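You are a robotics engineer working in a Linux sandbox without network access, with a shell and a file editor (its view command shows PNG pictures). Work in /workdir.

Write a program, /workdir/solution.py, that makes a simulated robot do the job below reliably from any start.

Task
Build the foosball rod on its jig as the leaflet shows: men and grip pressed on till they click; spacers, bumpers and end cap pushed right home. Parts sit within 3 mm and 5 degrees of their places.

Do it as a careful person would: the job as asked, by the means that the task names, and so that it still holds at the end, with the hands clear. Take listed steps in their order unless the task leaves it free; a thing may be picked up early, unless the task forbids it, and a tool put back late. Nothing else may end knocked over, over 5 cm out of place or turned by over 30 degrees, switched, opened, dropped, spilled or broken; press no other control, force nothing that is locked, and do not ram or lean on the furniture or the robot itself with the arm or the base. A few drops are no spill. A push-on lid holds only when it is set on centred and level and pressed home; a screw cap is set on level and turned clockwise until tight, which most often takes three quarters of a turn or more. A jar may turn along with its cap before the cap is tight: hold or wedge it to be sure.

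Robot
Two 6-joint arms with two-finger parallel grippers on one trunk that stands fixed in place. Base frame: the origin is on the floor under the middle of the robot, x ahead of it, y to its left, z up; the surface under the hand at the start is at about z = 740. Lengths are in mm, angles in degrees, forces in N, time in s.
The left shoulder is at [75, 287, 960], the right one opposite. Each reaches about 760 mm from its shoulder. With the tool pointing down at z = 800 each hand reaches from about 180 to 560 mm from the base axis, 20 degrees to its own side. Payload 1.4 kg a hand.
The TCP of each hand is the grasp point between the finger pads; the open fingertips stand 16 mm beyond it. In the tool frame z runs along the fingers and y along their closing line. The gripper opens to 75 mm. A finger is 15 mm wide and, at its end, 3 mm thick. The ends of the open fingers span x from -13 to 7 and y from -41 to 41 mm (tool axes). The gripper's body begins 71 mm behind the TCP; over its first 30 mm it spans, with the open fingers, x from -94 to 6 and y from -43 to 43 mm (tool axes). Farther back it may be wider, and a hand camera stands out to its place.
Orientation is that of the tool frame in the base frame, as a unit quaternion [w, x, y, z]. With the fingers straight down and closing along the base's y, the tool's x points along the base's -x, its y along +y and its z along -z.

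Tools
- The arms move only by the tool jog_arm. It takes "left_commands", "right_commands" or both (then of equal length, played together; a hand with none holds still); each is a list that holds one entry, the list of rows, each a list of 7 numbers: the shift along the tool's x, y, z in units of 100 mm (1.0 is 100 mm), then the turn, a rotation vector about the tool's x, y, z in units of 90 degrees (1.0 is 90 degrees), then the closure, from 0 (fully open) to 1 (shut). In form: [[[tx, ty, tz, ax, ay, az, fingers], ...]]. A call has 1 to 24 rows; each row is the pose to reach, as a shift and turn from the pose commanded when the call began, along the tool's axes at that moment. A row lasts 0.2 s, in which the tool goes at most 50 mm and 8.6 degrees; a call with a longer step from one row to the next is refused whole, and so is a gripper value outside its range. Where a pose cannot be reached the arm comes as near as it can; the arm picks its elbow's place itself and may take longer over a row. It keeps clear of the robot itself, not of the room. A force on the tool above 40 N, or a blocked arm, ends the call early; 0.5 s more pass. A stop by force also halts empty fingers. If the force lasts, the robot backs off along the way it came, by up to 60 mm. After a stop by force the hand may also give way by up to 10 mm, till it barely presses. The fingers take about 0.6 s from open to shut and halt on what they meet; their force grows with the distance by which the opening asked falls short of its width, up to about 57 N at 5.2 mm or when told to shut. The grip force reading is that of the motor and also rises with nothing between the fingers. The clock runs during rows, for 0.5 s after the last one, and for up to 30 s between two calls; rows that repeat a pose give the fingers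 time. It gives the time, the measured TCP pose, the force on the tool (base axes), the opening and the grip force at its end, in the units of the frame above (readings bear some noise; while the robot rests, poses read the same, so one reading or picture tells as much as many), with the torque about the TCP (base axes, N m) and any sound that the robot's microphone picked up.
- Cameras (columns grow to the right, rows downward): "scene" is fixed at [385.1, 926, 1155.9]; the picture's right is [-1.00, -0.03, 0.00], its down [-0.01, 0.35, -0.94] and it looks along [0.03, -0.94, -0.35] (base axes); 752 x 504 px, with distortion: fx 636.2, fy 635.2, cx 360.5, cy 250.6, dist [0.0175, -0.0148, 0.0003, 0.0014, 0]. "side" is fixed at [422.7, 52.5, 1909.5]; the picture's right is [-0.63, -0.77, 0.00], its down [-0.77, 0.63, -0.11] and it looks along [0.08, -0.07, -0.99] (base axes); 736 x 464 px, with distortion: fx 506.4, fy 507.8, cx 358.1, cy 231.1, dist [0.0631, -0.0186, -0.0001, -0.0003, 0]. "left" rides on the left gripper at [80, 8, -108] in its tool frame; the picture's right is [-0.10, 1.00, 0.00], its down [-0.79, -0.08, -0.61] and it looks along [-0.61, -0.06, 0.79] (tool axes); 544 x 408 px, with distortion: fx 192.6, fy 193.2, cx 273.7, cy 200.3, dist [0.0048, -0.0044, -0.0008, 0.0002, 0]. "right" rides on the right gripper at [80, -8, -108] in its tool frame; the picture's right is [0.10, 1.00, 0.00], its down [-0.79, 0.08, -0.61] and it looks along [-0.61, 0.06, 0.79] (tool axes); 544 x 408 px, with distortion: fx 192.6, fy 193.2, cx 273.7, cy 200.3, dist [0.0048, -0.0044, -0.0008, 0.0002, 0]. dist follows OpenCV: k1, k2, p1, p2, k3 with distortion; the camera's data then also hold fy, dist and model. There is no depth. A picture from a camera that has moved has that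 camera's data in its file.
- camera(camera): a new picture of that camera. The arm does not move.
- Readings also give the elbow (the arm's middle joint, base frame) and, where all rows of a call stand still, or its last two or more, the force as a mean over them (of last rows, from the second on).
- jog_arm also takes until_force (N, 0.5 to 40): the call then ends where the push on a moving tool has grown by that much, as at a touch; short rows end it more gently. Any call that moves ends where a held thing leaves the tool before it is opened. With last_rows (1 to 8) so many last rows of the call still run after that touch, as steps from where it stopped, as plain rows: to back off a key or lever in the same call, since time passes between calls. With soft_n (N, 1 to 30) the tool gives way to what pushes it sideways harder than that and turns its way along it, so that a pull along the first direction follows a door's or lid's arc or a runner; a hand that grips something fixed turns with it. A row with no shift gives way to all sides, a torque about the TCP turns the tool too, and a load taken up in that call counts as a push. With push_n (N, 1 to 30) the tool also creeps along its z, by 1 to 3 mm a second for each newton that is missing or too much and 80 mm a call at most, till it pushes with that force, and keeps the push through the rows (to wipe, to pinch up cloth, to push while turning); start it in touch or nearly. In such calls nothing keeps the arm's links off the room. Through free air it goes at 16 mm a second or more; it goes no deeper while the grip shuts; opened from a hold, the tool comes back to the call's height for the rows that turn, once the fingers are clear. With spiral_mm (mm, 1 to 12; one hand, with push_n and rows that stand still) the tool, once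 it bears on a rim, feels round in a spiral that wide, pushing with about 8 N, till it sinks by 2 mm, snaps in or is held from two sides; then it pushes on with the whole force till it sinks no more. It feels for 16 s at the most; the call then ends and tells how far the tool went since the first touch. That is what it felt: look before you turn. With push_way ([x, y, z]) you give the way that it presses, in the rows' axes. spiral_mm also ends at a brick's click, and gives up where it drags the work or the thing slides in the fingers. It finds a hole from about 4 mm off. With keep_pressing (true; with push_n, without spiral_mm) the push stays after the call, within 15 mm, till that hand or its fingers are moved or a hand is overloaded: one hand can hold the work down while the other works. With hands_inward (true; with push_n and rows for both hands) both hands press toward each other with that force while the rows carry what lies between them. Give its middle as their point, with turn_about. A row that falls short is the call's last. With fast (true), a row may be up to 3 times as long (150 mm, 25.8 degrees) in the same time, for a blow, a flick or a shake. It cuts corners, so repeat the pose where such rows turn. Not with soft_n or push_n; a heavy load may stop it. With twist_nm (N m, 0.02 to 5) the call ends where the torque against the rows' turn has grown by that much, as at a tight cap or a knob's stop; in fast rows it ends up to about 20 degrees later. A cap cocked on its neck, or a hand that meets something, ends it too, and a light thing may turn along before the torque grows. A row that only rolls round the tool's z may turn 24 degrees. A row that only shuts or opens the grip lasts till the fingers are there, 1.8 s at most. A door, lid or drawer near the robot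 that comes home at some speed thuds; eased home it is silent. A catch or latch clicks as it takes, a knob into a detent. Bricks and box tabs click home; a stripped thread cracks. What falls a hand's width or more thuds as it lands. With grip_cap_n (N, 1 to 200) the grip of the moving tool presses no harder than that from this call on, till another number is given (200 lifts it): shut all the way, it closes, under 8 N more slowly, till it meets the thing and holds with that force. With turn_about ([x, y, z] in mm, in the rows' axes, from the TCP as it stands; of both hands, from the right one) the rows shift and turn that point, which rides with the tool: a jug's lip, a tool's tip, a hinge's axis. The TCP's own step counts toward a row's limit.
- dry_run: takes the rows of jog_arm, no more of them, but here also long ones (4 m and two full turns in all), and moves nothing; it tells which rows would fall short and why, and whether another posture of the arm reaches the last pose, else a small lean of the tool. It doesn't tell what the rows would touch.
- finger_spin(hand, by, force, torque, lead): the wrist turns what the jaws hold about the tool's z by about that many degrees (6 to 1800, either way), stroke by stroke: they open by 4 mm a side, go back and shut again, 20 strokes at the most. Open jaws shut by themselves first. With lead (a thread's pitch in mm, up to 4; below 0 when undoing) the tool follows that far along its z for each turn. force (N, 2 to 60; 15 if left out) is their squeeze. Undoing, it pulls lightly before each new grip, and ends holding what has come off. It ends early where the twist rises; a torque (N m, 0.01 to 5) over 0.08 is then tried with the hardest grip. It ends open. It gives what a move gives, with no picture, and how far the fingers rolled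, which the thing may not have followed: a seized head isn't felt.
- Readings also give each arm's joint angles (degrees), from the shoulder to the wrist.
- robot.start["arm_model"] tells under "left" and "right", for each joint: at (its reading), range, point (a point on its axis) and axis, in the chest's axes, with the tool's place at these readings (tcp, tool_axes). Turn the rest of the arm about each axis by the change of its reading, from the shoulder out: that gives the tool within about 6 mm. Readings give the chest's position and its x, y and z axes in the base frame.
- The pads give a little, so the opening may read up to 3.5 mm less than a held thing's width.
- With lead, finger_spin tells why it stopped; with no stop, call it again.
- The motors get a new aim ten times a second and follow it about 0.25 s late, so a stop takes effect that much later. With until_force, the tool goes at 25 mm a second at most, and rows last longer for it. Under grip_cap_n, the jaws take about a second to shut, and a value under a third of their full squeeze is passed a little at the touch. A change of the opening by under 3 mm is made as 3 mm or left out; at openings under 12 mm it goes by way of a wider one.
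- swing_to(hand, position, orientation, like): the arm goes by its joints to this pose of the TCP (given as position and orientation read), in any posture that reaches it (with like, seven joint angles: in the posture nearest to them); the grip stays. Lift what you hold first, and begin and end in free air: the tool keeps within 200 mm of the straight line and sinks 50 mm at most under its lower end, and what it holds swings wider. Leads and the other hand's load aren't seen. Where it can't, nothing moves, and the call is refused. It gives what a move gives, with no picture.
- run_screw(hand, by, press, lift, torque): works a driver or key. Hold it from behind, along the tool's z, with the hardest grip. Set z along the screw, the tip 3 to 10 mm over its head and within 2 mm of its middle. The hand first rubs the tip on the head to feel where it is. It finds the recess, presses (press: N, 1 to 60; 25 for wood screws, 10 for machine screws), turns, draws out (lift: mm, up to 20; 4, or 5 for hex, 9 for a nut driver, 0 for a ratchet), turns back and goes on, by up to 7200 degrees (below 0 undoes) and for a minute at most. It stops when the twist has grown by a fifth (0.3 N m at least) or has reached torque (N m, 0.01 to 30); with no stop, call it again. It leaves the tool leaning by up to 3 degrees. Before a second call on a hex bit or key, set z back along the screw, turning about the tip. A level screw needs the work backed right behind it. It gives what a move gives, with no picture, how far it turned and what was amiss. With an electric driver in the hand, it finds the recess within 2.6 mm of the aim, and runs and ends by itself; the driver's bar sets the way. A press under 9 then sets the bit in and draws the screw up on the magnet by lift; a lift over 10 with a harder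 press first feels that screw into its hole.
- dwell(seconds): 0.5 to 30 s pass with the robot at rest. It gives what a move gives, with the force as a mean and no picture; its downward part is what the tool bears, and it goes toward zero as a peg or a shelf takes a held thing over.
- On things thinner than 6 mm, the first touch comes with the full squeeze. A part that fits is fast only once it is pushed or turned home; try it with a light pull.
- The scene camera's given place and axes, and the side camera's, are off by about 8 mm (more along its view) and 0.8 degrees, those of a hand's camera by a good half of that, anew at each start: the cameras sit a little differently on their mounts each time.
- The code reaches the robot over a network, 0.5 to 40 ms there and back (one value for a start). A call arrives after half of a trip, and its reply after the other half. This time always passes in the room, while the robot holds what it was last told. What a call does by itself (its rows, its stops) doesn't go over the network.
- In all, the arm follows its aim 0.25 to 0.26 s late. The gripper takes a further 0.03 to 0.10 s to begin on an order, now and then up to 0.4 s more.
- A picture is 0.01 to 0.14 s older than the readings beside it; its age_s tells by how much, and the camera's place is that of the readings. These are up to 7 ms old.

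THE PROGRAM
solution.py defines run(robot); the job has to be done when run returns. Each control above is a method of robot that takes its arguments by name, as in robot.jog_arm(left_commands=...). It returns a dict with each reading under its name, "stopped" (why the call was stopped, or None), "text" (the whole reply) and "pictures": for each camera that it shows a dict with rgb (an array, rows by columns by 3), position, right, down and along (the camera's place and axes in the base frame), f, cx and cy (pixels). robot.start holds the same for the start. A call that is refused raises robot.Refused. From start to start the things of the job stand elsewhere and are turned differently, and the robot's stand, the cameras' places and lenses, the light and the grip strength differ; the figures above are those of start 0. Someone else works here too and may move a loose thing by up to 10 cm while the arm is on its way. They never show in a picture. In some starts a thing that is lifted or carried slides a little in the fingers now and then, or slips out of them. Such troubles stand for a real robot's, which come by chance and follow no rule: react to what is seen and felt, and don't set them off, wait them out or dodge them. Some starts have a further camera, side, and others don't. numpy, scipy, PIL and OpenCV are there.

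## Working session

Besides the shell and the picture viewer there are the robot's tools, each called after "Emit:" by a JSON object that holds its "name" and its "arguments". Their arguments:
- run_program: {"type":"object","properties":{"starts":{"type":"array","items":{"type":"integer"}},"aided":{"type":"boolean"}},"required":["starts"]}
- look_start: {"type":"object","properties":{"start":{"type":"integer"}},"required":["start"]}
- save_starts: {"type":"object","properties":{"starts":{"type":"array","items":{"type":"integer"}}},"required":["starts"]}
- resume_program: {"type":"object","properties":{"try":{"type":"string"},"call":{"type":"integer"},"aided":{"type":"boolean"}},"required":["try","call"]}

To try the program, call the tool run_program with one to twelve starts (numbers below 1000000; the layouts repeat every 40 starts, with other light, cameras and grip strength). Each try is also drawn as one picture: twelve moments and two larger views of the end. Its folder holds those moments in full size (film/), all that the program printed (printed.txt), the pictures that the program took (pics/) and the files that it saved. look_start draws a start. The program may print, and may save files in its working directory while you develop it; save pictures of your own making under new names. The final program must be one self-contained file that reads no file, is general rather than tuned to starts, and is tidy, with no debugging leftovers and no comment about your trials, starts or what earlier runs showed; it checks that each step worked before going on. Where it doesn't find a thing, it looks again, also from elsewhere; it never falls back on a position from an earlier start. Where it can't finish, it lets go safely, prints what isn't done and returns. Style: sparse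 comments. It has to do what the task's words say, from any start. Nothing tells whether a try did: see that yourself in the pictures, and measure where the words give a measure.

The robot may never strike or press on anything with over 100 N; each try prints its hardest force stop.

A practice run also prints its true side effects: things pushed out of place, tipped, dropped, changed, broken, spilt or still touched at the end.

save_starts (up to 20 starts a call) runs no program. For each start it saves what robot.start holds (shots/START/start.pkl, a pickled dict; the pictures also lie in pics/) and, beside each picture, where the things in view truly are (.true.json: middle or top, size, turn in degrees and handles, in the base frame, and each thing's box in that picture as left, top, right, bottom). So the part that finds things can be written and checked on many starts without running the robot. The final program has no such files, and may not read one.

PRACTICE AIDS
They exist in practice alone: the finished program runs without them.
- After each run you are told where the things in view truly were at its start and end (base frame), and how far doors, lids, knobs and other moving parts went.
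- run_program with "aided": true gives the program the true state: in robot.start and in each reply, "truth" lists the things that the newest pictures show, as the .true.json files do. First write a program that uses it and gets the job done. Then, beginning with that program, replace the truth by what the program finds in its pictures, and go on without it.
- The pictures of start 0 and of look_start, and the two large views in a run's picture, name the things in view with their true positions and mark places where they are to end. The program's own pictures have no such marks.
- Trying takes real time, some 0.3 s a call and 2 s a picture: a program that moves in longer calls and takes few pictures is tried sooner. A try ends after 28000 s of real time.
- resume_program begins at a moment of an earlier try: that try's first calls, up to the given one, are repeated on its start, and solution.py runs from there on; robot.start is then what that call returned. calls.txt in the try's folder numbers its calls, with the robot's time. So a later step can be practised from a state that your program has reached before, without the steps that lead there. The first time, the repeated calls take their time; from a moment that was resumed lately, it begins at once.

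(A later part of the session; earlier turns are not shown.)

```bash
cd /workdir; cat src/f_find.py src/g_job.py
```

```text
# ---------------------------------------------------------------- finding things

WOOD_COLOUR = np.array([1, 0.81, 0.6], np.float32)


class Thing:
    def __init__(self, kind, M):
        self.kind, self.shape, self.pose, self.fitted = kind, SHAPES[kind], M, False

    @property
    def body(self):
        return self.shape, self.pose

    def threaded(self, s):
        """Whether a tube is on that side of the fitted rod."""
        x, y, z = place(self.pose)
        return np.hypot(x, z - AXIS) < 5 and 250 < s * y < ROD_END + self.shape.half


def find_jig(view):
    """Poses of the jig in the base frame that suit the view, best first."""
    bodies = [(JIG, np.eye(4)), (ROD, ROD_REST)]
    trials = grid(np.arange(-60, 61, 6), np.arange(-72, 73, 8), (-16, 0, 16), (-2.4, -0.8, 0.8, 2.4))
    found = []
    for x, y in grid((480, 600, 720), (-130, 20, 170)):
        edges = Edges(view, [(s, pose([x, y, 740]) @ M) for s, M in bodies], most=300)
        if len(edges.uv) > 100:
            poses = pose(trials[:, :3] + [x, y, 740], rz(trials[:, 3]))
            score = view.lined_up(view.project(carry(poses, edges.points - [x, y, 740])), edges.across).mean(1)
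            found.append((score.max(), poses[score.argmax()]))
    fits = [(Fit([view], [(s, J @ M) for s, M in bodies], place(J), spread((10, 10, 8), (0.8, 0.8, 1)), most=500), J)
            for _, J in sorted(found, key=lambda f: -f[0])[:4]]
    return [fit.move @ J for fit, J in sorted(fits, key=lambda f: -f[0].score)]


def colours(view):
    """How red, white and black each pixel is, from 0 to 1, against the colour of the wood."""
    if not hasattr(view, "masks"):
        uv = view.project(grid(np.arange(-210, 70, 8), np.arange(-560, 561, 8), [0]))
        u, v = uv[view.inside(uv)].astype(int).T
        rgb = cv2.GaussianBlur(view.rgb.astype(np.float32), (0, 0), 0.6)
        wood = rgb[v, u][view.free[v, u] > 0]
        wood = np.median(wood if len(wood) > 20 else rgb.reshape(-1, 3), 0)
        r, g, b = np.moveaxis(rgb / wood * WOOD_COLOUR, 2, 0)
        # Differences between the channels aren't changed by sheen.
        tan, red, light = (r - b) / 0.4, (r - 1.8 * g + 0.8 * b) / (r - 0.5 * g + 0.1), (r + g + b) / WOOD_COLOUR.sum()
        woody = ((tan > 0.5) & (red < 0.15)).astype(np.float32)
        tan, light = (c * (cv2.blur(woody, (61, 61)) + 0.02) / (cv2.blur(c * woody, (61, 61)) + 0.02) for c in (tan, light))
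        view.masks = {RED: np.clip((red - 0.08) / 0.14, 0, 1) * np.clip((r - g - 0.08) / 0.08, 0, 1),
                      WHITE: np.clip((0.6 - tan / np.maximum(light, 1)) / 0.25, 0, 1) * np.clip((light - 0.8) / 0.2, 0, 1),
                      BLACK: np.clip((0.46 - tan) / 0.24, 0, 1) * np.clip((0.95 - light) / 0.2, 0, 1)}
    return view.masks


def plan_view(views, material, z, step):
    """The share of that colour at each place on the table, as seen on the plane at height z, and the places."""
    xs, ys = np.arange(-300, 170, step), np.arange(-680, 680, step)
    points = np.stack([*np.meshgrid(xs, ys), np.full((len(ys), len(xs)), z)], -1)
    total, weight = 0, 1e-12
    for view in views:
        uv, mask = view.project(points), colours(view)[material]
        far = norm(points - view.eye, axis=-1)
        w = view.inside(uv) * view.sample(view.free, uv) * (view.eye[2] / far) ** 4 * (300 / far) ** 2
        total, weight = total + w * view.sample(mask, uv), weight + w
    return (total / weight).astype(np.float32), points


def best_views(views, points, count=2):
    """The views that show most of the points, and largest."""
    def worth(view):
        uv = view.project(points)
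        return (view.inside(uv) * view.sample(view.free, uv)).mean() ** 2 / norm(view.eye - points.mean(0))
    return sorted(views, key=worth, reverse=True)[:count]


def find_shells(views, others, known=()):
    """The shells that lie flat on the table and aren't among the known ones."""
    red, points = plan_view(views, RED, 8, 2.5)
    white = plan_view(views, WHITE, 14, 2.5)[0]
    for thing in known:
        for part in thing.shape.parts:
            corners = (carry(thing.pose, part) - points[0, 0])[:, :2] / 2.5
            cv2.fillConvexPoly(red, cv2.convexHull(np.round(corners).astype(np.int32)), 0)
    red = np.maximum(red, white * (cv2.dilate(red, np.ones((7, 7))) > 0.6))
    forms, scores = [], []
    for yaw in range(0, 360, 6):
        form = np.zeros((69, 69), np.uint8)
        for part in SHAPES["plain"].parts:
            cv2.fillConvexPoly(form, cv2.convexHull(np.round((carry(rz(yaw), part)[:, :2] / 2.5 + 34) * 8).astype(np.int32)), 1, shift=3)
        forms.append(form)
        scores.append(cv2.filter2D(red, -1, (form * 1.6 - 0.6 * cv2.dilate(form, np.ones((7, 7)))) / form.sum(), borderType=0))
    scores, found = np.array(scores), []
    while scores.max() > 0.42 and len(found) < 12:
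        k, j, i = np.unravel_index(scores.argmax(), scores.shape)
        M = pose(points[j, i] * [1, 1, 0], rz(6 * k))
        stripes = (carry(M, grid((-11, 10.5), np.arange(-9, 10, 3), [0])) - points[0, 0])[:, 1::-1] / 2.5
        striped = ndimage.map_coordinates(cv2.dilate(white, np.ones((3, 3))), stripes.T, order=1).mean() > 0.3
        thing = Thing("striped", M) if striped else Thing("plain", shifted(M, EZ * 14))
        best = best_views(views, carry(M, thing.shape.hull))
        fit = Fit(best, [thing.body], carry(M, [-18, 0, 7]), spread((4, 4, 1), (1, 1, 4)), [*others, *(t.body for t in [*known, *found])], most=300)
        print(f"   shell {thing.kind} {place(M)[:2]} {6 * k} match {scores.max():.2f} fit {fit.score:.2f} {fit.count} {fit.x.round(1)}")  #D
        thing.pose = fit.move @ thing.pose
        found.append(thing)
        taken = np.zeros_like(red)
        taken[j, i] = 1
        taken = cv2.filter2D(taken, -1, forms[k][::-1, ::-1].astype(np.float32), borderType=0)
        j0, j1 = max(j - 70, 0), j + 70
        for form, score in zip(forms, scores):
            score[j0:j1] -= 2 * cv2.filter2D(taken[j0:j1], -1, form / form.sum(), borderType=0)
    return found


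def along(centre, axis):
    """The pose of a tube with that middle and axis, its y level."""
    y = unit(np.cross(EZ + [1e-6, 0, 0], axis))
    return pose(centre, np.stack([np.cross(y, axis), y, axis], -1))


def evidence(view, material, others):
    """For each pixel, 1 where it has that colour, -1 where it hasn't and 0 where that tells nothing."""
    mask = colours(view)[material]
    table = np.zeros(mask.shape, np.uint8)
    rim = np.r_[grid(np.linspace(-246, 150, 30), (-595, 595), [0]), grid((-246, 150), np.linspace(-595, 595, 60), [0])]
    cv2.fillConvexPoly(table, cv2.convexHull(view.project(rim).astype(np.int32)), 1)
    alike = [(shape, M) for shape, M in others if material in shape.material or shape is ROD
             or (material == WHITE and shape is SHAPES["striped"])]
    telling = view.free * table * (1 - cv2.dilate(view.outline(alike), np.ones((2, 2))))
    if material == WHITE:
        size = int(30 * view.f[0] / view.eye[2])
        glare = cv2.blur(mask * telling, (2 * size,) * 2) / (cv2.blur(telling, (2 * size,) * 2) + 0.1) > 0.33
        telling = telling * (1 - cv2.dilate(glare.astype(np.uint8), np.ones((size, size))))
    return (2 * mask - 1) * telling


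def ribbing(view, poses):
    """Square mm of a bumper, at each pose, on which the picture's lines run round its axis as its ribs and bore do."""
    rings = (12.8, -4.5, 0), (12.8, 0, 0), (12.8, 4.5, 0), (8.5, -10, -1), (8.5, 10, 1)
    points = np.vstack([circle(r, z, 16) for r, z, _ in rings])
    normals = np.vstack([circle(1 - abs(face), face, 16) for _, _, face in rings])
    uv, ahead = (view.project(carry(poses @ rz(a), points)) for a in (0, 2))
    facing = (unit(carry(inv(poses), view.eye)[:, None] - points) * normals).sum(-1)
    return 18 * (np.clip(facing * 1.3 - 0.3, 0, 1) * view.lined_up(uv, unit(ahead - uv)[..., ::-1] * [1, -1])).sum(1)


def match_tube(shape, views, signs, others, centre, scatter):
    """The pose near centre at which the tube's outline covers most of its colour and least else, and that area in square mm."""
    rng, size, samples = np.random.default_rng(0), np.hypot(shape.radius, shape.half), []
    for view, sign in zip(views, signs):
        far = norm(view.eye - centre)
        across = unit(np.cross(view.eye - centre, [EX, np.cross(view.eye - centre, EX)]))
        disc = rng.permutation(grid(*[np.linspace(-1, 1, 34)] * 2))
        points = centre + disc[norm(disc, axis=1) < 1] @ across * (size + 2 * scatter)
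        uv, rays = view.project(points), unit(points - view.eye)
        value = view.sample(sign, uv) * view.inside(uv) * (cast(others, view.eye, rays)[0] > far - 4)
        samples.append((view.eye, rays[value != 0].astype(np.float32), value[value != 0] * ((size + 2 * scatter) * 2 / 33) ** 2))

    def score(trials):
        c, a = trials[:, :3].astype(np.float32), unit(trials[:, 3:]).astype(np.float32)
        lowest = c[:, 2] - shape.half * np.abs(a[:, 2]) - shape.radius * np.hypot(a[:, 0], a[:, 1])
        total = -10 * np.minimum(lowest, 0) ** 2
        for eye, rays, value in samples:
            w = eye.astype(np.float32) - c
            s, slope = (w * a).sum(1, keepdims=True), a @ rays.T + 1e-7
            A, B, C = 1.00001 - slope ** 2, w @ rays.T - s * slope, (w * w).sum(1, keepdims=True) - s * s
            t0, t1 = (-shape.half - s) / slope, (shape.half - s) / slope
            nearest, first, last = (np.sqrt(np.abs((A * t + 2 * B) * t + C))
                                    for t in (np.clip(-B / A, np.minimum(t0, t1), np.maximum(t0, t1)), t0, t1))
            cover = np.clip(np.minimum(shape.radius - nearest, np.maximum(first, last) - shape.bore + 9 * (not shape.bore)) * 0.7 + 0.5, 0, 1)
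            total = total + cover @ value / len(samples)
        if shape is SHAPES["bumper"]:
            total = total + sum(ribbing(view, along(c, a)) for view in views) / len(views)
        return total

    axes = unit(rng.standard_normal((400, 3)) * ([1, 1, 0.2] if shape.half > 20 else 1))
    trials = np.c_[centre + rng.standard_normal((400, 3)) * scatter * 0.6, axes]
    for k in range(7):
        best = trials[np.argsort(-score(trials))[:max(8, 30 - 5 * k)]]
        noise = rng.standard_normal((160, 6)) * np.r_[[scatter * 0.5] * 3, [3 / size] * 3] * 0.68 ** k
        trials = np.r_[best, best[rng.integers(len(best), size=160)] + noise]
        trials[:, 3:] = unit(trials[:, 3:])
    return along(best[0, :3], best[0, 3:]), float(score(best[:1])[0])


def at_rest(kind, M):
    """The pose of a loose tube, set level or upright where it nearly is, and down on what bears it."""
    shape, (x, y, z), axis = SHAPES[kind], place(M), M[:3, 2]
    axis = unit(axis * ([1, 1, 0] if abs(axis[2]) < 0.12 else EZ if abs(axis[2]) > 0.985 else 1))
    floor = 3.3 * (-198 < x < -110 and 350 < abs(y) < 440)
    levels = np.array([floor + shape.half * abs(axis[2]) + shape.radius * norm(axis[:2]), CRADLES[kind][2], z + 4])
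    k = np.abs(levels - z).argmin()
    a = np.cross(M[:3, 2], axis)
    return pose([x, y, levels[k] if k < 2 else z], turn(np.degrees(a)) @ M[:3, :3])


def mouth_first(shape, M, views, others):
    """The pose of a cap or grip, turned so that its z leaves the end that shows a dark bore."""
    vote = -0.03 * np.sign(M[1, 3]) * M[1, 2]
    for end in (1, -1):
        total, weight = 0, 0.1
        for view in views:
            bore, rim = (carry(M, circle(r, end * shape.half, 12)) for r in (4.5, shape.radius / 2 + 4))
            facing, far = end * unit(view.eye - bore.mean(0)) @ M[:3, 2], norm(bore - view.eye, axis=1)
            if (facing > 0.2 and view.inside(view.project(rim)).all()
                    and (cast([*others, *view.hand], view.eye, unit(bore - view.eye))[0] > far).all()):
                dark, light = (np.percentile(view.sample(view.light, view.project(points)), 30) + 3 for points in (bore, rim))
                w = (facing * 300 / far[0]) ** 2
                total, weight = total + w * np.clip(0.87 - dark / light, -0.15, 0.3), weight + w
        vote += end * total / weight
        print(f"      end {end * M[:3, 2].round(1)} {total / weight:.2f} {weight:.1f}")  #D
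    return M if vote > 0 else M @ rx(180)


def explain(kinds, centre, views, others):
    """For each kind, how well such a tube near centre accounts for the views, and that tube."""
    best, options = best_views(views, centre + box(-20, 20, -20, 20, -10, 10), 3), {}
    signs = [evidence(view, SHAPES[kinds[0]].material[0], others) for view in best]
    for kind in set(kinds):
        shape = SHAPES[kind]
        M, area = match_tube(shape, best, signs, others, centre, 18 if kind == "grip" else 6)
        if not shape.bore:
            M = mouth_first(shape, M, views, others)
        fit = Fit(best, [(shape, M)], place(M), spread(1.5, 5), others, most=300, seek=False)
        options[kind] = area * (0.7 + fit.score / 2), Thing(kind, at_rest(kind, fit.move @ M))
        print(f"   tube {centre} {kind} {place(fit.move @ M).round()} {(fit.move @ M)[:3, 2].round(2)} area {area:.0f} fit {fit.score:.2f} {fit.count}")  #D
    return options


def most_coloured(points, views, material, size, others):
    """The point round which the views show most of a colour that the bodies don't account for, or None."""
    votes, weight = 0, 2e-4
    for view in views:
        uv, far = view.project(points), norm(points - view.eye, axis=1)
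        w = view.inside(uv) * view.sample(view.free, uv) * (view.eye[2] / far) ** 2 * (200 / far) ** 2
        blurred = cv2.GaussianBlur(np.maximum(evidence(view, material, others), 0), (0, 0), size * view.f[0] / view.eye[2])
        votes, weight = votes + w * view.sample(blurred, uv), weight + w + 0.01
    return points[(votes / weight).argmax()] if (votes / weight).max() > 0.08 else None


def find_tubes(kinds, views, others):
    """Rings, cap and grip of the wanted kinds, wherever their colour isn't accounted for by the other bodies."""
    def likeliest(blob):
        return max(blob.values(), key=lambda option: option[0])[1]

    found = []
    for group, size in ((["grip"], 16), (["spacer"], 5.5), (["bumper", "cap"], 5.5)):
        wanted, blobs, bodies = [kind for kind in kinds if kind in group], [], [*others, *(t.body for t in found)]
        points = grid(np.arange(-240, 140, 4), np.arange(-580, 581, 4), (12, 26, 44))
        for _ in range(len(wanted) + 2):
            known = bodies + [likeliest(blob).body for blob in blobs]
            centre = most_coloured(points, views, TUBES[group[0]][2], size, known) if len(blobs) < len(wanted) else None
            if centre is None:
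                break
            blob = explain(wanted, centre, views, known)
            if max(worth for worth, _ in blob.values()) > 22 * size:
                blobs.append(blob)
            points = points[norm((points - centre)[:, :2], axis=1) > 12]
        for k in [*range(len(blobs))] * 2:
            centre, rest = place(likeliest(blobs[k]).pose), [likeliest(blob) for blob in blobs if blob is not blobs[k]]
            if any(norm(place(t.pose) - centre) < 45 for t in rest):
                blobs[k] = explain(wanted, centre, views, bodies + [t.body for t in rest])
        if blobs:
            worth = np.array([[blob[kind][0] for kind in wanted] for blob in blobs])
            found += [blobs[i][wanted[j]][1] for i, j in zip(*linear_sum_assignment(-worth))]
    return found


# ---------------------------------------------------------------- seeing, moving and handling

PIVOT = np.array([0, 0, 9.0])
SLIP = spread((3, 0.5, 4), (1, 10, 1))
SQUEEZE = {"spacer": 30, "bumper": 12, "cap": 12, "grip": 25}


class Cell:
    """The two arms, what is known of the things, and the skills that all steps share."""

    def __init__(self, robot):
        self.robot, self.arms = robot, [Arm(robot, name) for name in SIDE]
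        self.things, self.rod = [], Thing("rod", ROD_REST)

    def loose(self, kind=None):
        return [t for t in self.things if not t.fitted and kind in (None, t.kind)]

    def bodies(self, but=()):
        held = [arm.held for arm in self.arms]
        return [(JIG, np.eye(4)), *(t.body for t in [self.rod, *self.things] if t not in but and t not in held)]

    def relief(self, *but):
        return Relief(self.bodies(but))

    # -------- seeing

    def check_hold(self, arm, view, wide):
        """Sees how the held thing sits: near where it was taken, or else within the wide prior."""
        thing, shape = arm.held, arm.held.shape
        if thing.kind in TUBES and shape.material[0] == BLACK and abs(arm.taken[1, 2]) < 0.7:
            shape = tube_shape(*TUBES[thing.kind], squash=min(1, arm.width / 2 / shape.radius))
        narrow = spread((0.5, 0.2, 1.3), (0.3, 2, 0.3)) if thing.kind in TUBES else spread((1.2, 0.5, 1.2), (1, 3, 1))
        view.pose, view.hand = arm.mount, hand_bodies(np.eye(4), arm.width)
        fit = Fit([view], [(shape, arm.taken)], PIVOT, narrow, most=500)
        print(f"    in hand {fit.score:.2f} {fit.count} {fit.x.round(1)}")  #D
        if wide is not None:
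            slid = Fit([view], [(shape, arm.taken)], PIVOT, wide, most=500)
            if slid.score > max(fit.score + 0.1, 0.35):
                print(f"    SLID {slid.score:.2f} {slid.count} {slid.x.round(1)}")  #D
                arm.in_hand = arm.taken = slid.move @ arm.taken
                return
        if fit.score > 0.3:
            arm.in_hand = fit.move @ arm.taken

    def look(self, arm, wide=None):
        """Takes a picture, and from it how the held thing sits and where the hand is."""
        view = arm.view()
        if arm.held and arm.held is not self.rod:
            self.still_held(arm)
            self.check_hold(arm, view, wide)
        loose = self.loose()
        fit = arm.locate(view, arm.q, arm.width, self.bodies(loose), [t.body for t in loose if t is not arm.held])
        print(f"    look {arm.name} {fit.score:.2f} {fit.count} {fit.x.round(1)} sd {np.sqrt(np.diag(fit.cov))[:3].round(2)}")  #D
        if arm.held and arm.held is not self.rod:
            arm.held.pose = arm.tool @ arm.in_hand
        return view

    def still_held(self, arm):
        if arm.width < 5:
            thing, arm.held = arm.held, None
            self.lose(thing, "slipped out of the hand")

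    def lose(self, thing, why):
        self.things.remove(thing)
        raise Trouble(f"the {thing.kind} {why}")

    def refind(self, thing, view, slack):
        fit = best_fit([view], [thing.body], carry(thing.pose, thing.shape.hull.mean(0)), slack, self.bodies([thing]))
        print(f"    refind {fit.score:.2f} {fit.count} {fit.x.round(1)}")  #D
        if fit.score < 0.4:
            self.lose(thing, "isn't where it was expected")
        thing.pose = fit.move @ thing.pose
        if thing.kind in TUBES and thing.pose[2, 3] < 38:
            thing.pose = at_rest(thing.kind, thing.pose)

    def survey(self):
        """Finds the jig, how each arm errs, and the loose parts."""
        jig = find_jig(View(self.robot.start["pictures"]["scene"]))[0]
        print("jig", place(jig).round())  #D
        views = []
        for arm in self.arms:
            arm.base = inv(jig)
            arm.stay()
        for arm in self.arms:
            shots = []
            for y, opening in ((110, 75), (290, 30), (440, 55)):
                self.travel(arm, viewpoint(arm, np.array([-105, y * arm.s, 0]), 320, self.relief()), opening)
                shots.append((arm.view(), arm.q, arm.width))
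                arm.find_fingers(shots[-1][0], arm.width)
            print("mount", gap(arm.mount, arm.told_mount).round(1))  #D
            for shot in shots + shots[:1]:
                fit = arm.locate(*shot, self.bodies(), [])
                print(f"    survey {arm.name} {fit.score:.2f} {fit.count} {fit.x.round(1)}")  #D
            views += [shot[0] for shot in shots]
            arm.stay()
        self.list_parts(views)

    def missing(self):
        kinds = ["plain", "striped"] * 5 + ["spacer", "bumper"] * 2 + ["cap", "grip"]
        for thing in self.things:
            if thing.kind in kinds:
                kinds.remove(thing.kind)
        return kinds

    def views_of(self, arm, point, distance, yaws=(0, -30, 30)):
        """A picture of that place, or none if the camera can't get there."""
        M = viewpoint(arm, np.array(point, float), distance, self.relief(), yaws)
        if M is None:
            return []
        self.travel(arm, M, 75)
        return [self.look(arm)]

    def list_parts(self, views):
        """Keeps the loose things that the views show in their places and finds the rest, the tubes from near by."""
        for thing in self.loose():
            best = best_views(views, carry(thing.pose, thing.shape.hull))
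            fit = Fit(best, [thing.body], place(thing.pose), spread(1, 1), self.bodies([thing]), most=200, seek=False)
            if fit.score < 0.35:
                print(f"   gone {thing.kind} {place(thing.pose).round()} {fit.score:.2f}")  #D
                self.things.remove(thing)
        if {"plain", "striped"} & set(self.missing()):
            self.things += find_shells(views, self.bodies(), [t for t in self.things if t.kind not in TUBES])
        spots = np.array([place(t.pose) for t in find_tubes(self.missing(), views, self.bodies())])
        while len(spots):
            near = norm(spots - spots[0], axis=1) < 105
            point, spots = spots[near].mean(0), spots[~near]
            for yaw in (-80, 0, 80):
                views += self.views_of(self.arms[int(point[1] < 0)], point, 190, np.array([1, 0.6]) * yaw * np.sign(point[1]))
        self.things += find_tubes(self.missing(), views, self.bodies())
        print("missing", self.missing())  #D

    def take_stock(self):
        """Looks over the loose parts anew, and from more places while some are missing."""
        views = []
        for x, distance, ys in ((-105, 320, (110, 290, 440)), (20, 260, (80, 260, 430)), (-150, 220, (70, 230, 390, 520))):
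            for arm, y in itertools.product(self.arms, ys):
                views += self.views_of(arm, (x, y * arm.s, 0), distance)
            self.list_parts(views)
            if not self.missing():
                return

    # -------- moving

    def park(self, arm):
        home = arm.base @ pose([270, 390 * arm.s, 960], DOWN)
        if norm(place(home) - place(arm.goal)) > 30:
            arm.trim = np.zeros(6)
            arm.follow(route(arm, home, self.relief()))

    def travel(self, arm, M, opening=None):
        for other in self.arms:
            if other is not arm and arm.s * (M[1, 3] - other.goal[1, 3]) < 330:
                self.park(other)
        path = route(arm, M, self.relief())
        if opening is not None:
            arm.opening = opening
        arm.trim = np.zeros(6)
        if arm.follow(path)["stopped"]:
            raise Trouble("the hand was stopped on its way")
        print("    travel", gap(arm.tool, M).round(1))  #D
        # A miss in free air tells how far the robot's commanded pose has strayed from the one kept here.
        share = 1 if norm(gap(arm.tool, M) * [1, 1, 1, 3, 3, 3]) > 9 else 0.3
        arm.aim = links(joints(arm.aim, arm.s)[0] + (arm.q - arm.asked) * share, arm.s)[-1]

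    def take(self, arm, thing, grasp, opening):
        """Comes down on the thing, watching it, and shuts the jaws."""
        slack = spread((3, 3, 1), 6) if thing.kind in TUBES else spread((3, 3, 0.7), (1, 1, 3))
        tool = thing.pose @ grasp
        up = upward(tool)
        self.travel(arm, shifted(tool @ pose([0, 0, -25]), up * 35), opening)
        self.refind(thing, self.look(arm), slack)
        arm.slide(shifted(thing.pose @ grasp, up * 18), 20)
        self.refind(thing, self.look(arm), slack / 2)
        tool = thing.pose @ grasp
        settle({arm: shifted(tool, up * 18)}, (1.2, 1.2, 4), 2)
        arm.slide(tool, 6)
        settle({arm: tool}, (1.5, 2, 1.5), 2)
        reply = arm.grip(0, SQUEEZE.get(thing.kind, 200))
        print("    gripped", arm.width, reply[arm.name + "_gripper_force"], gap(arm.tool, tool).round(1))  #D
        if arm.width < 6:
            self.lose(thing, "wasn't between the jaws")
        M = inv(arm.tool) @ thing.pose
        arm.held, arm.trim = thing, np.zeros(6)
        arm.in_hand = arm.taken = as_gripped(thing.kind, M) if thing.kind in TUBES else M

    def pick(self, arm, thing, grasp, opening):
        self.take(arm, thing, grasp, opening)
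        arm.slide(shifted(arm.goal, EZ * 30))
        skew = 0 if thing.kind in TUBES else angle(*np.abs(grasp[1::-1, 1]))
        self.look(arm, spread((2, 1 + skew / 20, 2), (2, 6, 2 + skew * 0.6)))

    def let_go(self, arm):
        thing = arm.held
        thing.pose = arm.tool @ arm.in_hand
        arm.stay()
        arm.follow([arm.goal])
        wide = 2 * thing.shape.radius if thing.kind in TUBES and abs(arm.in_hand[1, 2]) < 0.7 else arm.width
        arm.grip(wide + 9)
        arm.held, up = None, upward(arm.goal)
        arm.follow([*arm.way(shifted(arm.goal, up * 22), 7)[:-1], *[shifted(arm.goal @ pose([0, 0, -15]), up * 35)] * 2])
        return thing

    def put_down(self, arm, spot):
        self.travel(arm, shifted(spot @ inv(arm.in_hand), EZ * 20))
        self.look(arm, SLIP)
        if arm.held.kind in TUBES:
            settle({arm: shifted(spot @ inv(arm.in_hand), EZ * 12)}, (1.5, 1.5, 4), 2)
        arm.slide(shifted(spot @ inv(arm.in_hand), -EZ * 4), 6)
        thing = self.let_go(arm)
        self.refind(thing, self.look(arm), spread((3, 3, 1.5), (3, 3, 4)))
```

```bash
cd /workdir; cat src/h_steps.py
```

```text
# ---------------------------------------------------------------- the steps

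SEATS = pose(np.c_[0 * NESTS, NESTS, 0 * NESTS + AXIS])
ROD_SEAT = pose([0, 0, AXIS])
ROLLS = np.arange(-10, 66, 5.0)
PUSH = {"spacer": 6, "bumper": 14, "cap": 17, "grip": 30}
FLEX = 0.47  # mm a newton by which the readings run ahead of a tool that pushes


class Job(Cell):

    # -------- laying a thing where it can be taken better

    def shell_spots(self, thing):
        """Free places on the table, and the cost of fitting the shell from each."""
        G = GRASPS[thing.kind]
        relief = Relief([*self.bodies([thing]), (ROD, ROD_SEAT)])
        x, y, yaw = grid((-150, -135, -120, -80), np.arange(-440, 441, 20), (0, -20, 20, -45, 45, -75, 75)).T
        spots = pose(np.c_[x, y, 0 * x + 14 * (thing.kind == "plain")], rz(yaw))
        feet = carry(spots, np.r_[thing.shape.hull[::3], thing.shape.middles])
        free = (relief.clearance(feet * [1, 1, 0], 8) > -0.5) & (feet[..., 0].min(1) > -222)
        spots, yaw, tools = spots[free], yaw[free], G.tools[G.final & (G.openings > 40)]
        seats = SEATS[self.free_seats(thing.kind)]
        onward = np.min([(access(a, spots[:, None] @ tools, relief, 44) + access(a, seats[:, None] @ tools, BARE, 38).min(0)).min(1)
                         for a in self.arms], 0)
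        cost = np.minimum(onward, 6) + np.abs(yaw) / 200 + norm(place(spots) - place(thing.pose), axis=1) / 2000
        best = np.argsort(cost)[:200]
        return spots[best], cost[best]

    def tube_spots(self, thing, in_hand, s):
        """Ways to stand the tube in a free cradle, or to lay it on the table, on that side."""
        relief, shape = self.relief(thing), thing.shape
        yaw, lean = grid((-90, 0, 90), np.arange(-40, 53, 15 if abs(in_hand[1, 2]) > 0.7 else 2)).T
        R = rz(yaw) @ ry(-lean) @ DOWN @ pose(R=in_hand)
        flat, level = np.abs(R[:, 2, 2]) > cos(2), np.abs(R[:, 2, 2]) < sin(2)
        options = []
        for x, y in grid((-165, -135), np.arange(-60, 320, 40) * s):
            if relief.clearance(np.array([[x, y, 0]]), int(shape.half) + 30) > -0.5:
                options += [(shifted(M, [x, y, shape.half if down else shape.radius]), 1.5 - down / 2 - y * s / 1000)
                            for M, down in zip(R[flat | level], flat[flat | level])]
        for x, y, z in [CRADLES[kind] for kind in (("spacer", "bumper") if shape.bore else (thing.kind,))]:
            if relief.clearance(np.array([[x, y * s, 18]]), 18) > -0.5:
                options += [(shifted(M, [x, y * s, z]), 0) for M in R[level & (np.abs(R[:, 1, 2]) > 0.9)]]
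        return np.array([M for M, _ in options]).reshape(-1, 4, 4), np.array([cost for _, cost in options])

    def best_spot(self, arm, thing, in_hand, s, spots=None):
        """Where to put the thing, held like that, and the cost."""
        spots, cost = self.tube_spots(thing, in_hand, s) if thing.kind in TUBES else spots or self.shell_spots(thing)
        if not len(spots):
            return None, np.inf
        cost = cost + access(arm, spots @ inv(in_hand), self.relief(thing), 40)
        return spots[cost.argmin()], cost.min()

    def restage(self, thing, s=1):
        G, options = GRASPS[thing.kind], []
        spots = None if thing.kind in TUBES else self.shell_spots(thing)
        for arm in self.arms:
            picks = access(arm, thing.pose @ G.tools, self.relief(thing), G.openings) + G.costs
            for k in np.argsort(picks)[:min(14, np.isfinite(picks).sum())]:
                in_hand = as_gripped(thing.kind, inv(G.tools[k])) if thing.kind in TUBES else inv(G.tools[k])
                options.append((picks[k] + self.best_spot(arm, thing, in_hand, s, spots)[1], arm, k))
        cost, arm, k = min(options, key=lambda o: o[0], default=(np.inf, None, None))
        if not np.isfinite(cost):
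            raise Trouble(f"the {thing.kind} lies where it can't be taken")
        print(f"restage {thing.kind} at {place(thing.pose).round()} {arm.name} grasp {k} cost {cost:.1f}")  #D
        self.pick(arm, thing, G.tools[k], G.openings[k])
        self.set_aside(arm, s)

    def set_aside(self, arm, s):
        spot, cost = self.best_spot(arm, arm.held, arm.in_hand, s)
        if not np.isfinite(cost):
            raise Trouble(f"there is no place to put the {arm.held.kind}")
        print("    stage at", place(spot), rotvec(spot).round(), cost)  #D
        self.put_down(arm, spot)

    # -------- shells

    def free_seats(self, kind):
        taken = [t.pose[1, 3] for t in self.things if t.kind == kind and t.fitted]
        return [j for j, y in enumerate(NESTS) if all(abs(y - other) > 50 for other in taken)]

    def fit_shell(self, kind):
        """Fits the shell that costs least, or else lays one where it can be taken for fitting."""
        G, free, shells = GRASPS[kind], self.free_seats(kind), self.loose(kind)
        if not shells:
            raise Trouble(f"a {kind} shell wasn't found")
        picks = {(t, arm): access(arm, t.pose @ G.tools, self.relief(t), G.openings) + G.costs for t in shells for arm in self.arms}
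        fits = {arm: np.where(G.final, access(arm, SEATS[free][:, None] @ G.tools, BARE, 38), np.inf) for arm in self.arms}
        table = np.array([np.min([(picks[t, arm] + fits[arm]).min(1) for arm in self.arms], 0) for t in shells])
        rows, columns = linear_sum_assignment(np.minimum(table, 4))
        i, j = min(zip(rows, columns), key=lambda pair: table[pair])
        if table[i, j] >= 4:
            return self.restage(min(shells, key=lambda t: min(picks[t, arm].min() for arm in self.arms)))
        thing = shells[i]
        arm = min(self.arms, key=lambda a: (picks[thing, a] + fits[a][j]).min())
        k = (picks[thing, arm] + fits[arm][j]).argmin()
        print(f"{kind} at {place(thing.pose)[:2].round()} {angle(*thing.pose[:2, 0]):.0f} {arm.name} grasp {k} -> {free[j]}")  #D
        self.pick(arm, thing, G.tools[k], G.openings[k])
        self.seat_shell(arm, SEATS[free[j]])

    def seat_shell(self, arm, seat):
        thing, plain = arm.held, arm.held.kind == "plain"
        self.travel(arm, shifted(seat @ inv(arm.in_hand), EZ * 22))
        self.look(arm, SLIP)
        over = shifted(seat, EZ * (7 if plain else 9))
        for attempt in range(3):
            arm.slide(over @ inv(arm.in_hand), 6)
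            for _ in range(3):
                settle({arm: over @ inv(arm.in_hand)}, (0.6, 0.6, 2.5), 4)
                self.look(arm)
                print("    over", gap(thing.pose, over).round(1))  #D
                if norm(gap(thing.pose, over)[:2]) < 0.8:
                    break
            tool = seat @ inv(arm.in_hand)
            way = arm.way(tool, 2.5)
            t = np.arange(14)
            wobble = np.c_[cos(t * 60), sin(t * 60), 0 * t] * (np.minimum(t, 13 - t).clip(0, 3) * (0.5 + 0.3 * attempt))[:, None]
            arm.follow(way + [tool] * 14, np.outer(np.r_[np.zeros(len(way)), np.full(14, 2.0)], -EZ),
                       np.r_[np.zeros((len(way), 6)), arm.inch(wobble)])
            self.look(arm)
            miss = gap(thing.pose, seat)
            print("    down", miss.round(1), arm.force.round(1))  #D
            if abs(miss[2]) < 1.5 and norm(miss[3:5]) < 4 if plain else self.snap(arm, tool):
                break
        else:
            if not plain:
                raise Trouble("a striped shell doesn't click")
        self.let_go(arm)
        self.refind(thing, self.look(arm), spread(1.5, 2))
        miss = gap(thing.pose, seat)
        print("    left at", miss.round(1))  #D
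        thing.fitted = not plain or (norm(miss[:2]) < 2.2 and abs(miss[2]) < 1.6 and norm(miss[3:]) < 3.5)
        if thing.fitted:
            thing.pose = shifted(seat, miss[:3].clip(-1, 1) * [1, 1, 0])

    def snap(self, arm, tool):
        """Presses harder and harder till the halves click."""
        for force in (12, 17, 22, 27, 32):
            reply = arm.follow([tool] * 2, -EZ * force)
            print("    press", force, arm.force.round(1))  #D
            if clicked(reply) or reply["stopped"]:
                break
        arm.follow([tool] * 2)
        return clicked(reply)

    # -------- the rod

    def rod_grasp(self, arm):
        y, lean, tilt, side = grid(np.r_[180, 330:450:20], np.arange(0, 76, 5), (-30, -15, 0, 15), (1, -1)).T
        grasps = pose(np.outer(y * arm.s, EY), ry(-lean) @ rz(90 * arm.s * side) @ DOWN @ ry(tilt)) @ pose([0, 0, -3])
        relief = self.relief(self.rod)
        cost = sum(access(arm, M @ grasps, relief, 34) for M in (self.rod.pose, ROD_SEAT))
        cost += (lean + np.abs(tilt)) / 60 + 0.4 * (y > 180) + 0.3 * (side < 0)
        print("rod grasp", arm.name, [v[cost.argmin()] for v in (y, lean, tilt, side, cost)])  #D
        if not np.isfinite(cost.min()):
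            raise Trouble("the rod is out of reach")
        return grasps[cost.argmin()]

    def look_at_rod(self):
        views = [self.look(arm) for arm in self.arms]
        if self.arms[0].held:
            poses = [arm.tool @ arm.in_hand for arm in self.arms]
            ys = [inv(arm.in_hand)[1, 3] for arm in self.arms]
            a, b = (carry(M, EY * y) for M, y in zip(poses, ys))
            y, x = unit(a - b), unit(np.cross(a - b, poses[0][:3, 2] + poses[1][:3, 2]))
            self.rod.pose = pose((a + b - y * sum(ys)) / 2, np.c_[x, y, np.cross(x, y)])
        fit = Fit(views, [self.rod.body], place(self.rod.pose), spread((1, 1.5, 1), (0.2, 0.7, 0.2)), self.bodies([self.rod]))
        self.rod.pose = fit.move @ self.rod.pose
        print(f"    rod {fit.score:.2f} {fit.count} {fit.x.round(1)} at {gap(self.rod.pose, ROD_SEAT).round(1)}")  #D
        for arm in self.arms:
            arm.in_hand = inv(arm.tool) @ self.rod.pose
        return gap(self.rod.pose, ROD_SEAT)

    def holding(self, M):
        """The poses of both hands that put the rod at M."""
        return {arm: M @ inv(arm.in_hand) for arm in self.arms}

    def bear(self, load):
        for arm in self.arms:
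            arm.load = load

    def fit_rod(self):
        for thing in self.loose():
            x, y, _ = carry(thing.pose, thing.shape.hull).T
            if x.min() < 22 and x.max() > -22 and np.abs(y).min() < ROD_END + 70:
                return self.restage(thing, np.sign(y.mean()))
        grasps = {arm: self.rod_grasp(arm) for arm in self.arms}
        for arm, grasp in grasps.items():
            self.travel(arm, shifted(self.rod.pose @ grasp @ pose([0, 0, -25]), EZ * 25), 34)
        self.look_at_rod()
        move({arm: self.rod.pose @ grasp @ pose([0, 0, -22]) for arm, grasp in grasps.items()})
        self.look_at_rod()
        goals = {arm: self.rod.pose @ grasp for arm, grasp in grasps.items()}
        move(goals, 6)
        settle(goals, 1.2, 3)
        grip(self.arms, 0)
        print("    gripped", [(a.width, a.force) for a in self.arms])  #D
        if not all(11 < arm.width < 20 for arm in self.arms):
            raise Trouble("the jaws missed the rod")
        for arm in self.arms:
            arm.held, arm.in_hand = self.rod, inv(arm.tool) @ self.rod.pose
        self.bear(2.5)
        height = max(self.rod.pose[2, 3] + 20, 80)
        move(self.holding(shifted(self.rod.pose, EZ * (height - self.rod.pose[2, 3]))), 10)
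        move(self.holding(pose([0, 0, height])), 12)
        self.look_at_rod()
        for attempt in range(3):
            self.bear(2.5)
            over = shifted(ROD_SEAT, EZ * 10)
            move(self.holding(over), 6)
            for _ in range(4):
                settle(self.holding(over), (0.7, 0.7, 2), 3)
                miss = self.look_at_rod()
                if norm(miss[:2]) < 0.8 and abs(miss[4]) < 3 and abs(miss[5]) < 0.2:
                    break
            move(self.holding(ROD_SEAT), 2.5)
            self.bear(0)
            t = np.arange(16)
            wobble = np.c_[0.5 * cos(t * 90), sin(t * 45), 0 * t] * (np.minimum(t, 15 - t).clip(0, 2) * (1 + 0.7 * attempt))[:, None]
            play({arm: arm.orders([M] * 16, -2 * EZ) + arm.inch(wobble) for arm, M in self.holding(ROD_SEAT).items()})
            if rod_is_in(self.look_at_rod()):
                break
        self.release_rod()
        self.rod.fitted = rod_is_in(self.look_at_rod())
        if self.rod.fitted:
            self.rod.pose = ROD_SEAT

    def release_rod(self):
        for arm in self.arms:
            arm.stay()
            arm.held, arm.load = None, 0
        move({arm: arm.goal for arm in self.arms})
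        grip(self.arms, 34)
        move({arm: arm.goal @ pose([0, 0, -35]) for arm in self.arms}, 8)

    # -------- rings, cap and grip

    def threading(self, arm, kind, in_hand, start):
        """The best roll of the hand about the rod for taking a tube, held like that, on from start, and the cost."""
        ys = np.array([start, HOMES[kind] if goes_home(kind, in_hand) else ROD_END - 45])
        tools = on_rod(arm.s, ys[:, None], ROLLS) @ inv(in_hand)
        cost = access(arm, tools, BARE, 36).sum(0) + np.abs(ROLLS) / 60
        cost += np.maximum(min(PUSH[kind], 26) - arm.strength(tools[1], EY), 0) / 4
        return ROLLS[cost.argmin()], cost.min()

    def fit_tube(self, kind, arm):
        """Puts a tube on that arm's end of the rod, or else lays it where it can be taken for that."""
        G, s = GRASPS[kind], arm.s
        thing = min(self.loose(kind), key=lambda t: norm(place(t.pose) - [-100, 400 * s, 0]) - 300 * t.threaded(s), default=None)
        if thing is None:
            raise Trouble(f"a {kind} wasn't found")
        if thing.threaded(s):
            y = abs(thing.pose[1, 3])
            options = [(*self.threading(arm, kind, inv(G.tools[k]), y), k) for k in range(0, len(G.tools), 96)
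                       if G.final[k] and goes_home(kind, inv(G.tools[k]))]
            roll, _, k = min(options, key=lambda o: o[1] + G.costs[o[2]] / 2)
            thing.pose = on_rod(s, y, roll)
            self.take(arm, thing, G.tools[k], G.openings[k])
        else:
            picks = np.where(G.final, access(arm, thing.pose @ G.tools, self.relief(thing), G.openings) + G.costs, np.inf)
            start = ROD_END + thing.shape.half + 25
            cost, k = min((picks[k] + self.threading(arm, kind, as_gripped(kind, inv(G.tools[k])), start)[1], k)
                          for k in np.argsort(picks)[:24])
            if cost > 6:
                return self.restage(thing, s)
            print(f"{kind} at {place(thing.pose).round()} {thing.pose[:3, 2].round(2)} {arm.name} grasp {k} cost {cost:.1f}")  #D
            self.pick(arm, thing, G.tools[k], G.openings[k])
            roll = self.thread(arm)
        home = goes_home(kind, arm.in_hand)
        done = self.drive(arm, HOMES[kind] if home else ROD_END - 40, home)
        y = s * carry(arm.tool, place(arm.in_hand))[1]
        self.let_go(arm)
        thing.pose = on_rod(s, y, roll)
        self.refind(thing, self.look(arm), spread((0.5, 4, 0.5), 1))
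        print("    left at", place(thing.pose).round(1), done)  #D
        thing.fitted = done and abs(s * thing.pose[1, 3] - HOMES[kind]) < 3.5
        if thing.fitted:
            thing.pose = on_rod(s, s * thing.pose[1, 3], 0)

    def line_up(self, arm, goal):
        """Brings the held tube's mouth to where it is at the goal. Returns the tool's pose for that, and the mouth in the hand."""
        thing, front = arm.held, EZ * arm.held.shape.half
        for _ in range(3):
            settle({arm: goal @ inv(arm.in_hand)}, (0.7, 1.5, 0.7), 3, carry(arm.in_hand, front))
            self.look(arm)
            miss = carry(thing.pose, front) - carry(goal, front)
            print("    before", miss.round(1), thing.pose[:3, 2].round(2))  #D
            if norm(miss[::2]) < 0.9:
                break
        return goal @ inv(arm.in_hand), carry(arm.in_hand, front)

    def thread(self, arm):
        """Feels the held tube onto the rod's end. Returns the hand's roll."""
        thing, s = arm.held, arm.s
        start = ROD_END + thing.shape.half
        for attempt, (rise, aside) in enumerate(((0, 0), (2.2, 0), (-2.2, 0), (0, 0), (0, 2), (0, -2))):
            if attempt % 3 == 0:
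                roll, cost = self.threading(arm, thing.kind, arm.in_hand, start + 25)
                if not np.isfinite(cost):
                    raise Trouble(f"the {thing.kind} sits badly in the hand")
                # The rod's end alone doesn't tell its distance, so the hand first sights the jig.
                self.travel(arm, shifted(on_rod(s, start - 170, roll), EZ * 55) @ inv(arm.in_hand))
                self.look(arm, SLIP)
                self.travel(arm, on_rod(s, start + 22, roll) @ inv(arm.in_hand))
            self.look(arm, SLIP)
            before = on_rod(s, start + 5, roll) @ pose([rise, aside, 0])
            tool, mouth = self.line_up(arm, before)
            print("    TRUE", place(thing.pose), true_of(arm, thing.kind, place(thing.pose)))  #D
            t = np.arange(24)
            radius = np.clip((t - 3) / 12, 0, 1) * np.clip((23 - t) / 2, 0, 1)
            wobble = np.c_[3 * sin(t * 60) * radius, 2 * cos(t * 48) * radius, np.minimum(2.5 * t + 2.5, 14)] @ before[:3, :3].T
            arm.follow([tool] * 24, wobble=arm.inch(wobble, mouth))
            for force in (0, 2, 4) if thing.kind == "spacer" else (0, 3, 5, 7, 9, 11, 13, 16, 19, 22):
                if force:
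                    arm.follow([tool] * 4, -s * EY * force, arm.inch(wobble[-1] + wobble[11:15] * [0.5, 0, 0.5], mouth))
                self.still_held(arm)
                depth = ROD_END - s * carry(arm.tool, mouth)[1] - FLEX * max(s * arm.force[1], 0)
                print("    enter", force, round(depth, 1), arm.force, arm.width, true_of(arm, thing.kind, place(thing.pose)))  #D
                if depth > 8:
                    arm.stay()
                    return roll
                if force == 7 and depth > 2.7:
                    arm.follow([tool], -s * EY * force, arm.inch(wobble[-1], mouth), grip_cap_n=30)
                elif force == 7:
                    break
            arm.follow([tool, *arm.way(shifted(tool, s * EY * 10), 5)], grip_cap_n=SQUEEZE[thing.kind])
        raise Trouble(f"the {thing.kind} doesn't go on the rod")

    def drive(self, arm, end, firmly):
        """Pushes the held tube along the rod to the end, and firmly against it. Tells whether that went as it should."""
        kind, s, centre = arm.held.kind, arm.s, place(arm.in_hand)
        # The rod guides the tube, so the hand keeps its own line.
        line, push, stroke = shifted(arm.tool, -EY * carry(arm.tool, centre)[1]), 0.0, 12

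        def left():
            return s * carry(arm.tool, centre)[1] - end + FLEX * max(s * arm.force[1], 0)

        for _ in range(45):
            before, most = left(), min(PUSH[kind], arm.strength(arm.tool, EY))
            if before < 5 and not firmly:
                break
            stroke = min(stroke, max(before, 5))
            goal = shifted(line, EY * (carry(arm.tool, centre)[1] - s * stroke))
            way = [*arm.way(goal, 8), *[goal] * (4 if push > 2 and before > 12 else 1)]
            t = np.arange(len(way))[::-1]
            wobble = np.c_[sin(t * 90), 0 * t, sin(t * 120)] * 2 * (push > 2 and before > 12)
            reply = arm.follow(way, -s * EY * push, arm.inch(wobble, centre), grip_cap_n=max(SQUEEZE[kind], 2 * push))
            print("    drive", round(push, 1), round(stroke), round(left(), 1), gap(arm.tool, goal)[[0, 2, 3, 4, 5]].round(1), arm.force, arm.width, true_of(arm, kind, carry(arm.tool, centre)))  #D
            self.still_held(arm)
            if clicked(reply) or reply["stopped"]:
                break
            if before - left() > stroke / 2 and before > 6:
                push, stroke = min(max(s * arm.force[1] - 1, 0), most), min(2 * stroke, 45)
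            elif push > most - 0.5:
                break
            else:
                push, stroke = min(push + 3, most), 8
        goal = shifted(line, EY * (carry(arm.tool, centre)[1] + s * FLEX * max(s * arm.force[1], 0)))
        arm.follow([goal] * 2)
        return firmly and (kind != "grip" or clicked(reply))

    # -------- the whole

    def steps(self):
        """The leaflet's steps, each as its name, a test of whether it is done, and a piece of work toward that."""
        def shells(kind):
            return f"the {kind} shells", lambda: not self.free_seats(kind), lambda: self.fit_shell(kind)

        def tube(kind, arm):
            return (f"the {arm.name} {kind}", lambda: any(t.kind == kind and t.fitted and t.threaded(arm.s) for t in self.things),
                    lambda: self.fit_tube(kind, arm))

        left, right = self.arms
        return [shells("plain"), ("the rod", lambda: self.rod.fitted, self.fit_rod), shells("striped"), tube("spacer", left),
                tube("spacer", right), tube("bumper", left), tube("bumper", right), tube("cap", left), tube("grip", right)]

    def back_off(self):
        """After a trouble: puts down what is held and lifts the hands."""
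        if self.arms[0].held is self.rod:
            self.release_rod()
        for arm in self.arms:
            arm.stay()
            if arm.held and arm.width < 5:
                arm.held = None
            if arm.held:
                self.set_aside(arm, arm.s)
            else:
                arm.grip(max(arm.opening, 40))
                arm.slide(shifted(arm.goal, upward(arm.goal) * 40))

    def build(self):
        troubles = 0
        for name, done, work in self.steps():
            for _ in range(24):
                if done():
                    break
                checkpoint(self)  #D
                try:
                    work()
                except Trouble as trouble:
                    print(f"Trouble with {name}: {trouble}.")
                    troubles += 1
                    if troubles > 6:
                        raise
                    self.back_off()
                    self.take_stock()
            else:
                raise Trouble(f"{name} took too many tries")


def clicked(reply):
    return any(line.startswith("heard") and ("snap" in line or "click" in line) for line in reply["text"].splitlines())


def rod_is_in(miss):
    return norm(miss[:2]) < 2.5 and abs(miss[2]) + 4.2 * abs(miss[3]) < 2 and abs(miss[5]) < 0.5


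def goes_home(kind, in_hand):
    """Whether the hand, holding the tube like that, stays clear of the rod and the men all the way."""
    return not SHAPES[kind].bore or -6 < angle(*in_hand[::2, 2]) < 26


def run(robot):
    job = Job(robot)
    try:
        job.survey()
        if job.missing():
            job.take_stock()
        job.build()
    except Trouble as trouble:
        print(f"Stopped: {trouble}. Not done:", ", ".join(name for name, done, _ in job.steps() if not done()))
    checkpoint(job)  #D
    for arm in job.arms:
        job.park(arm)
```

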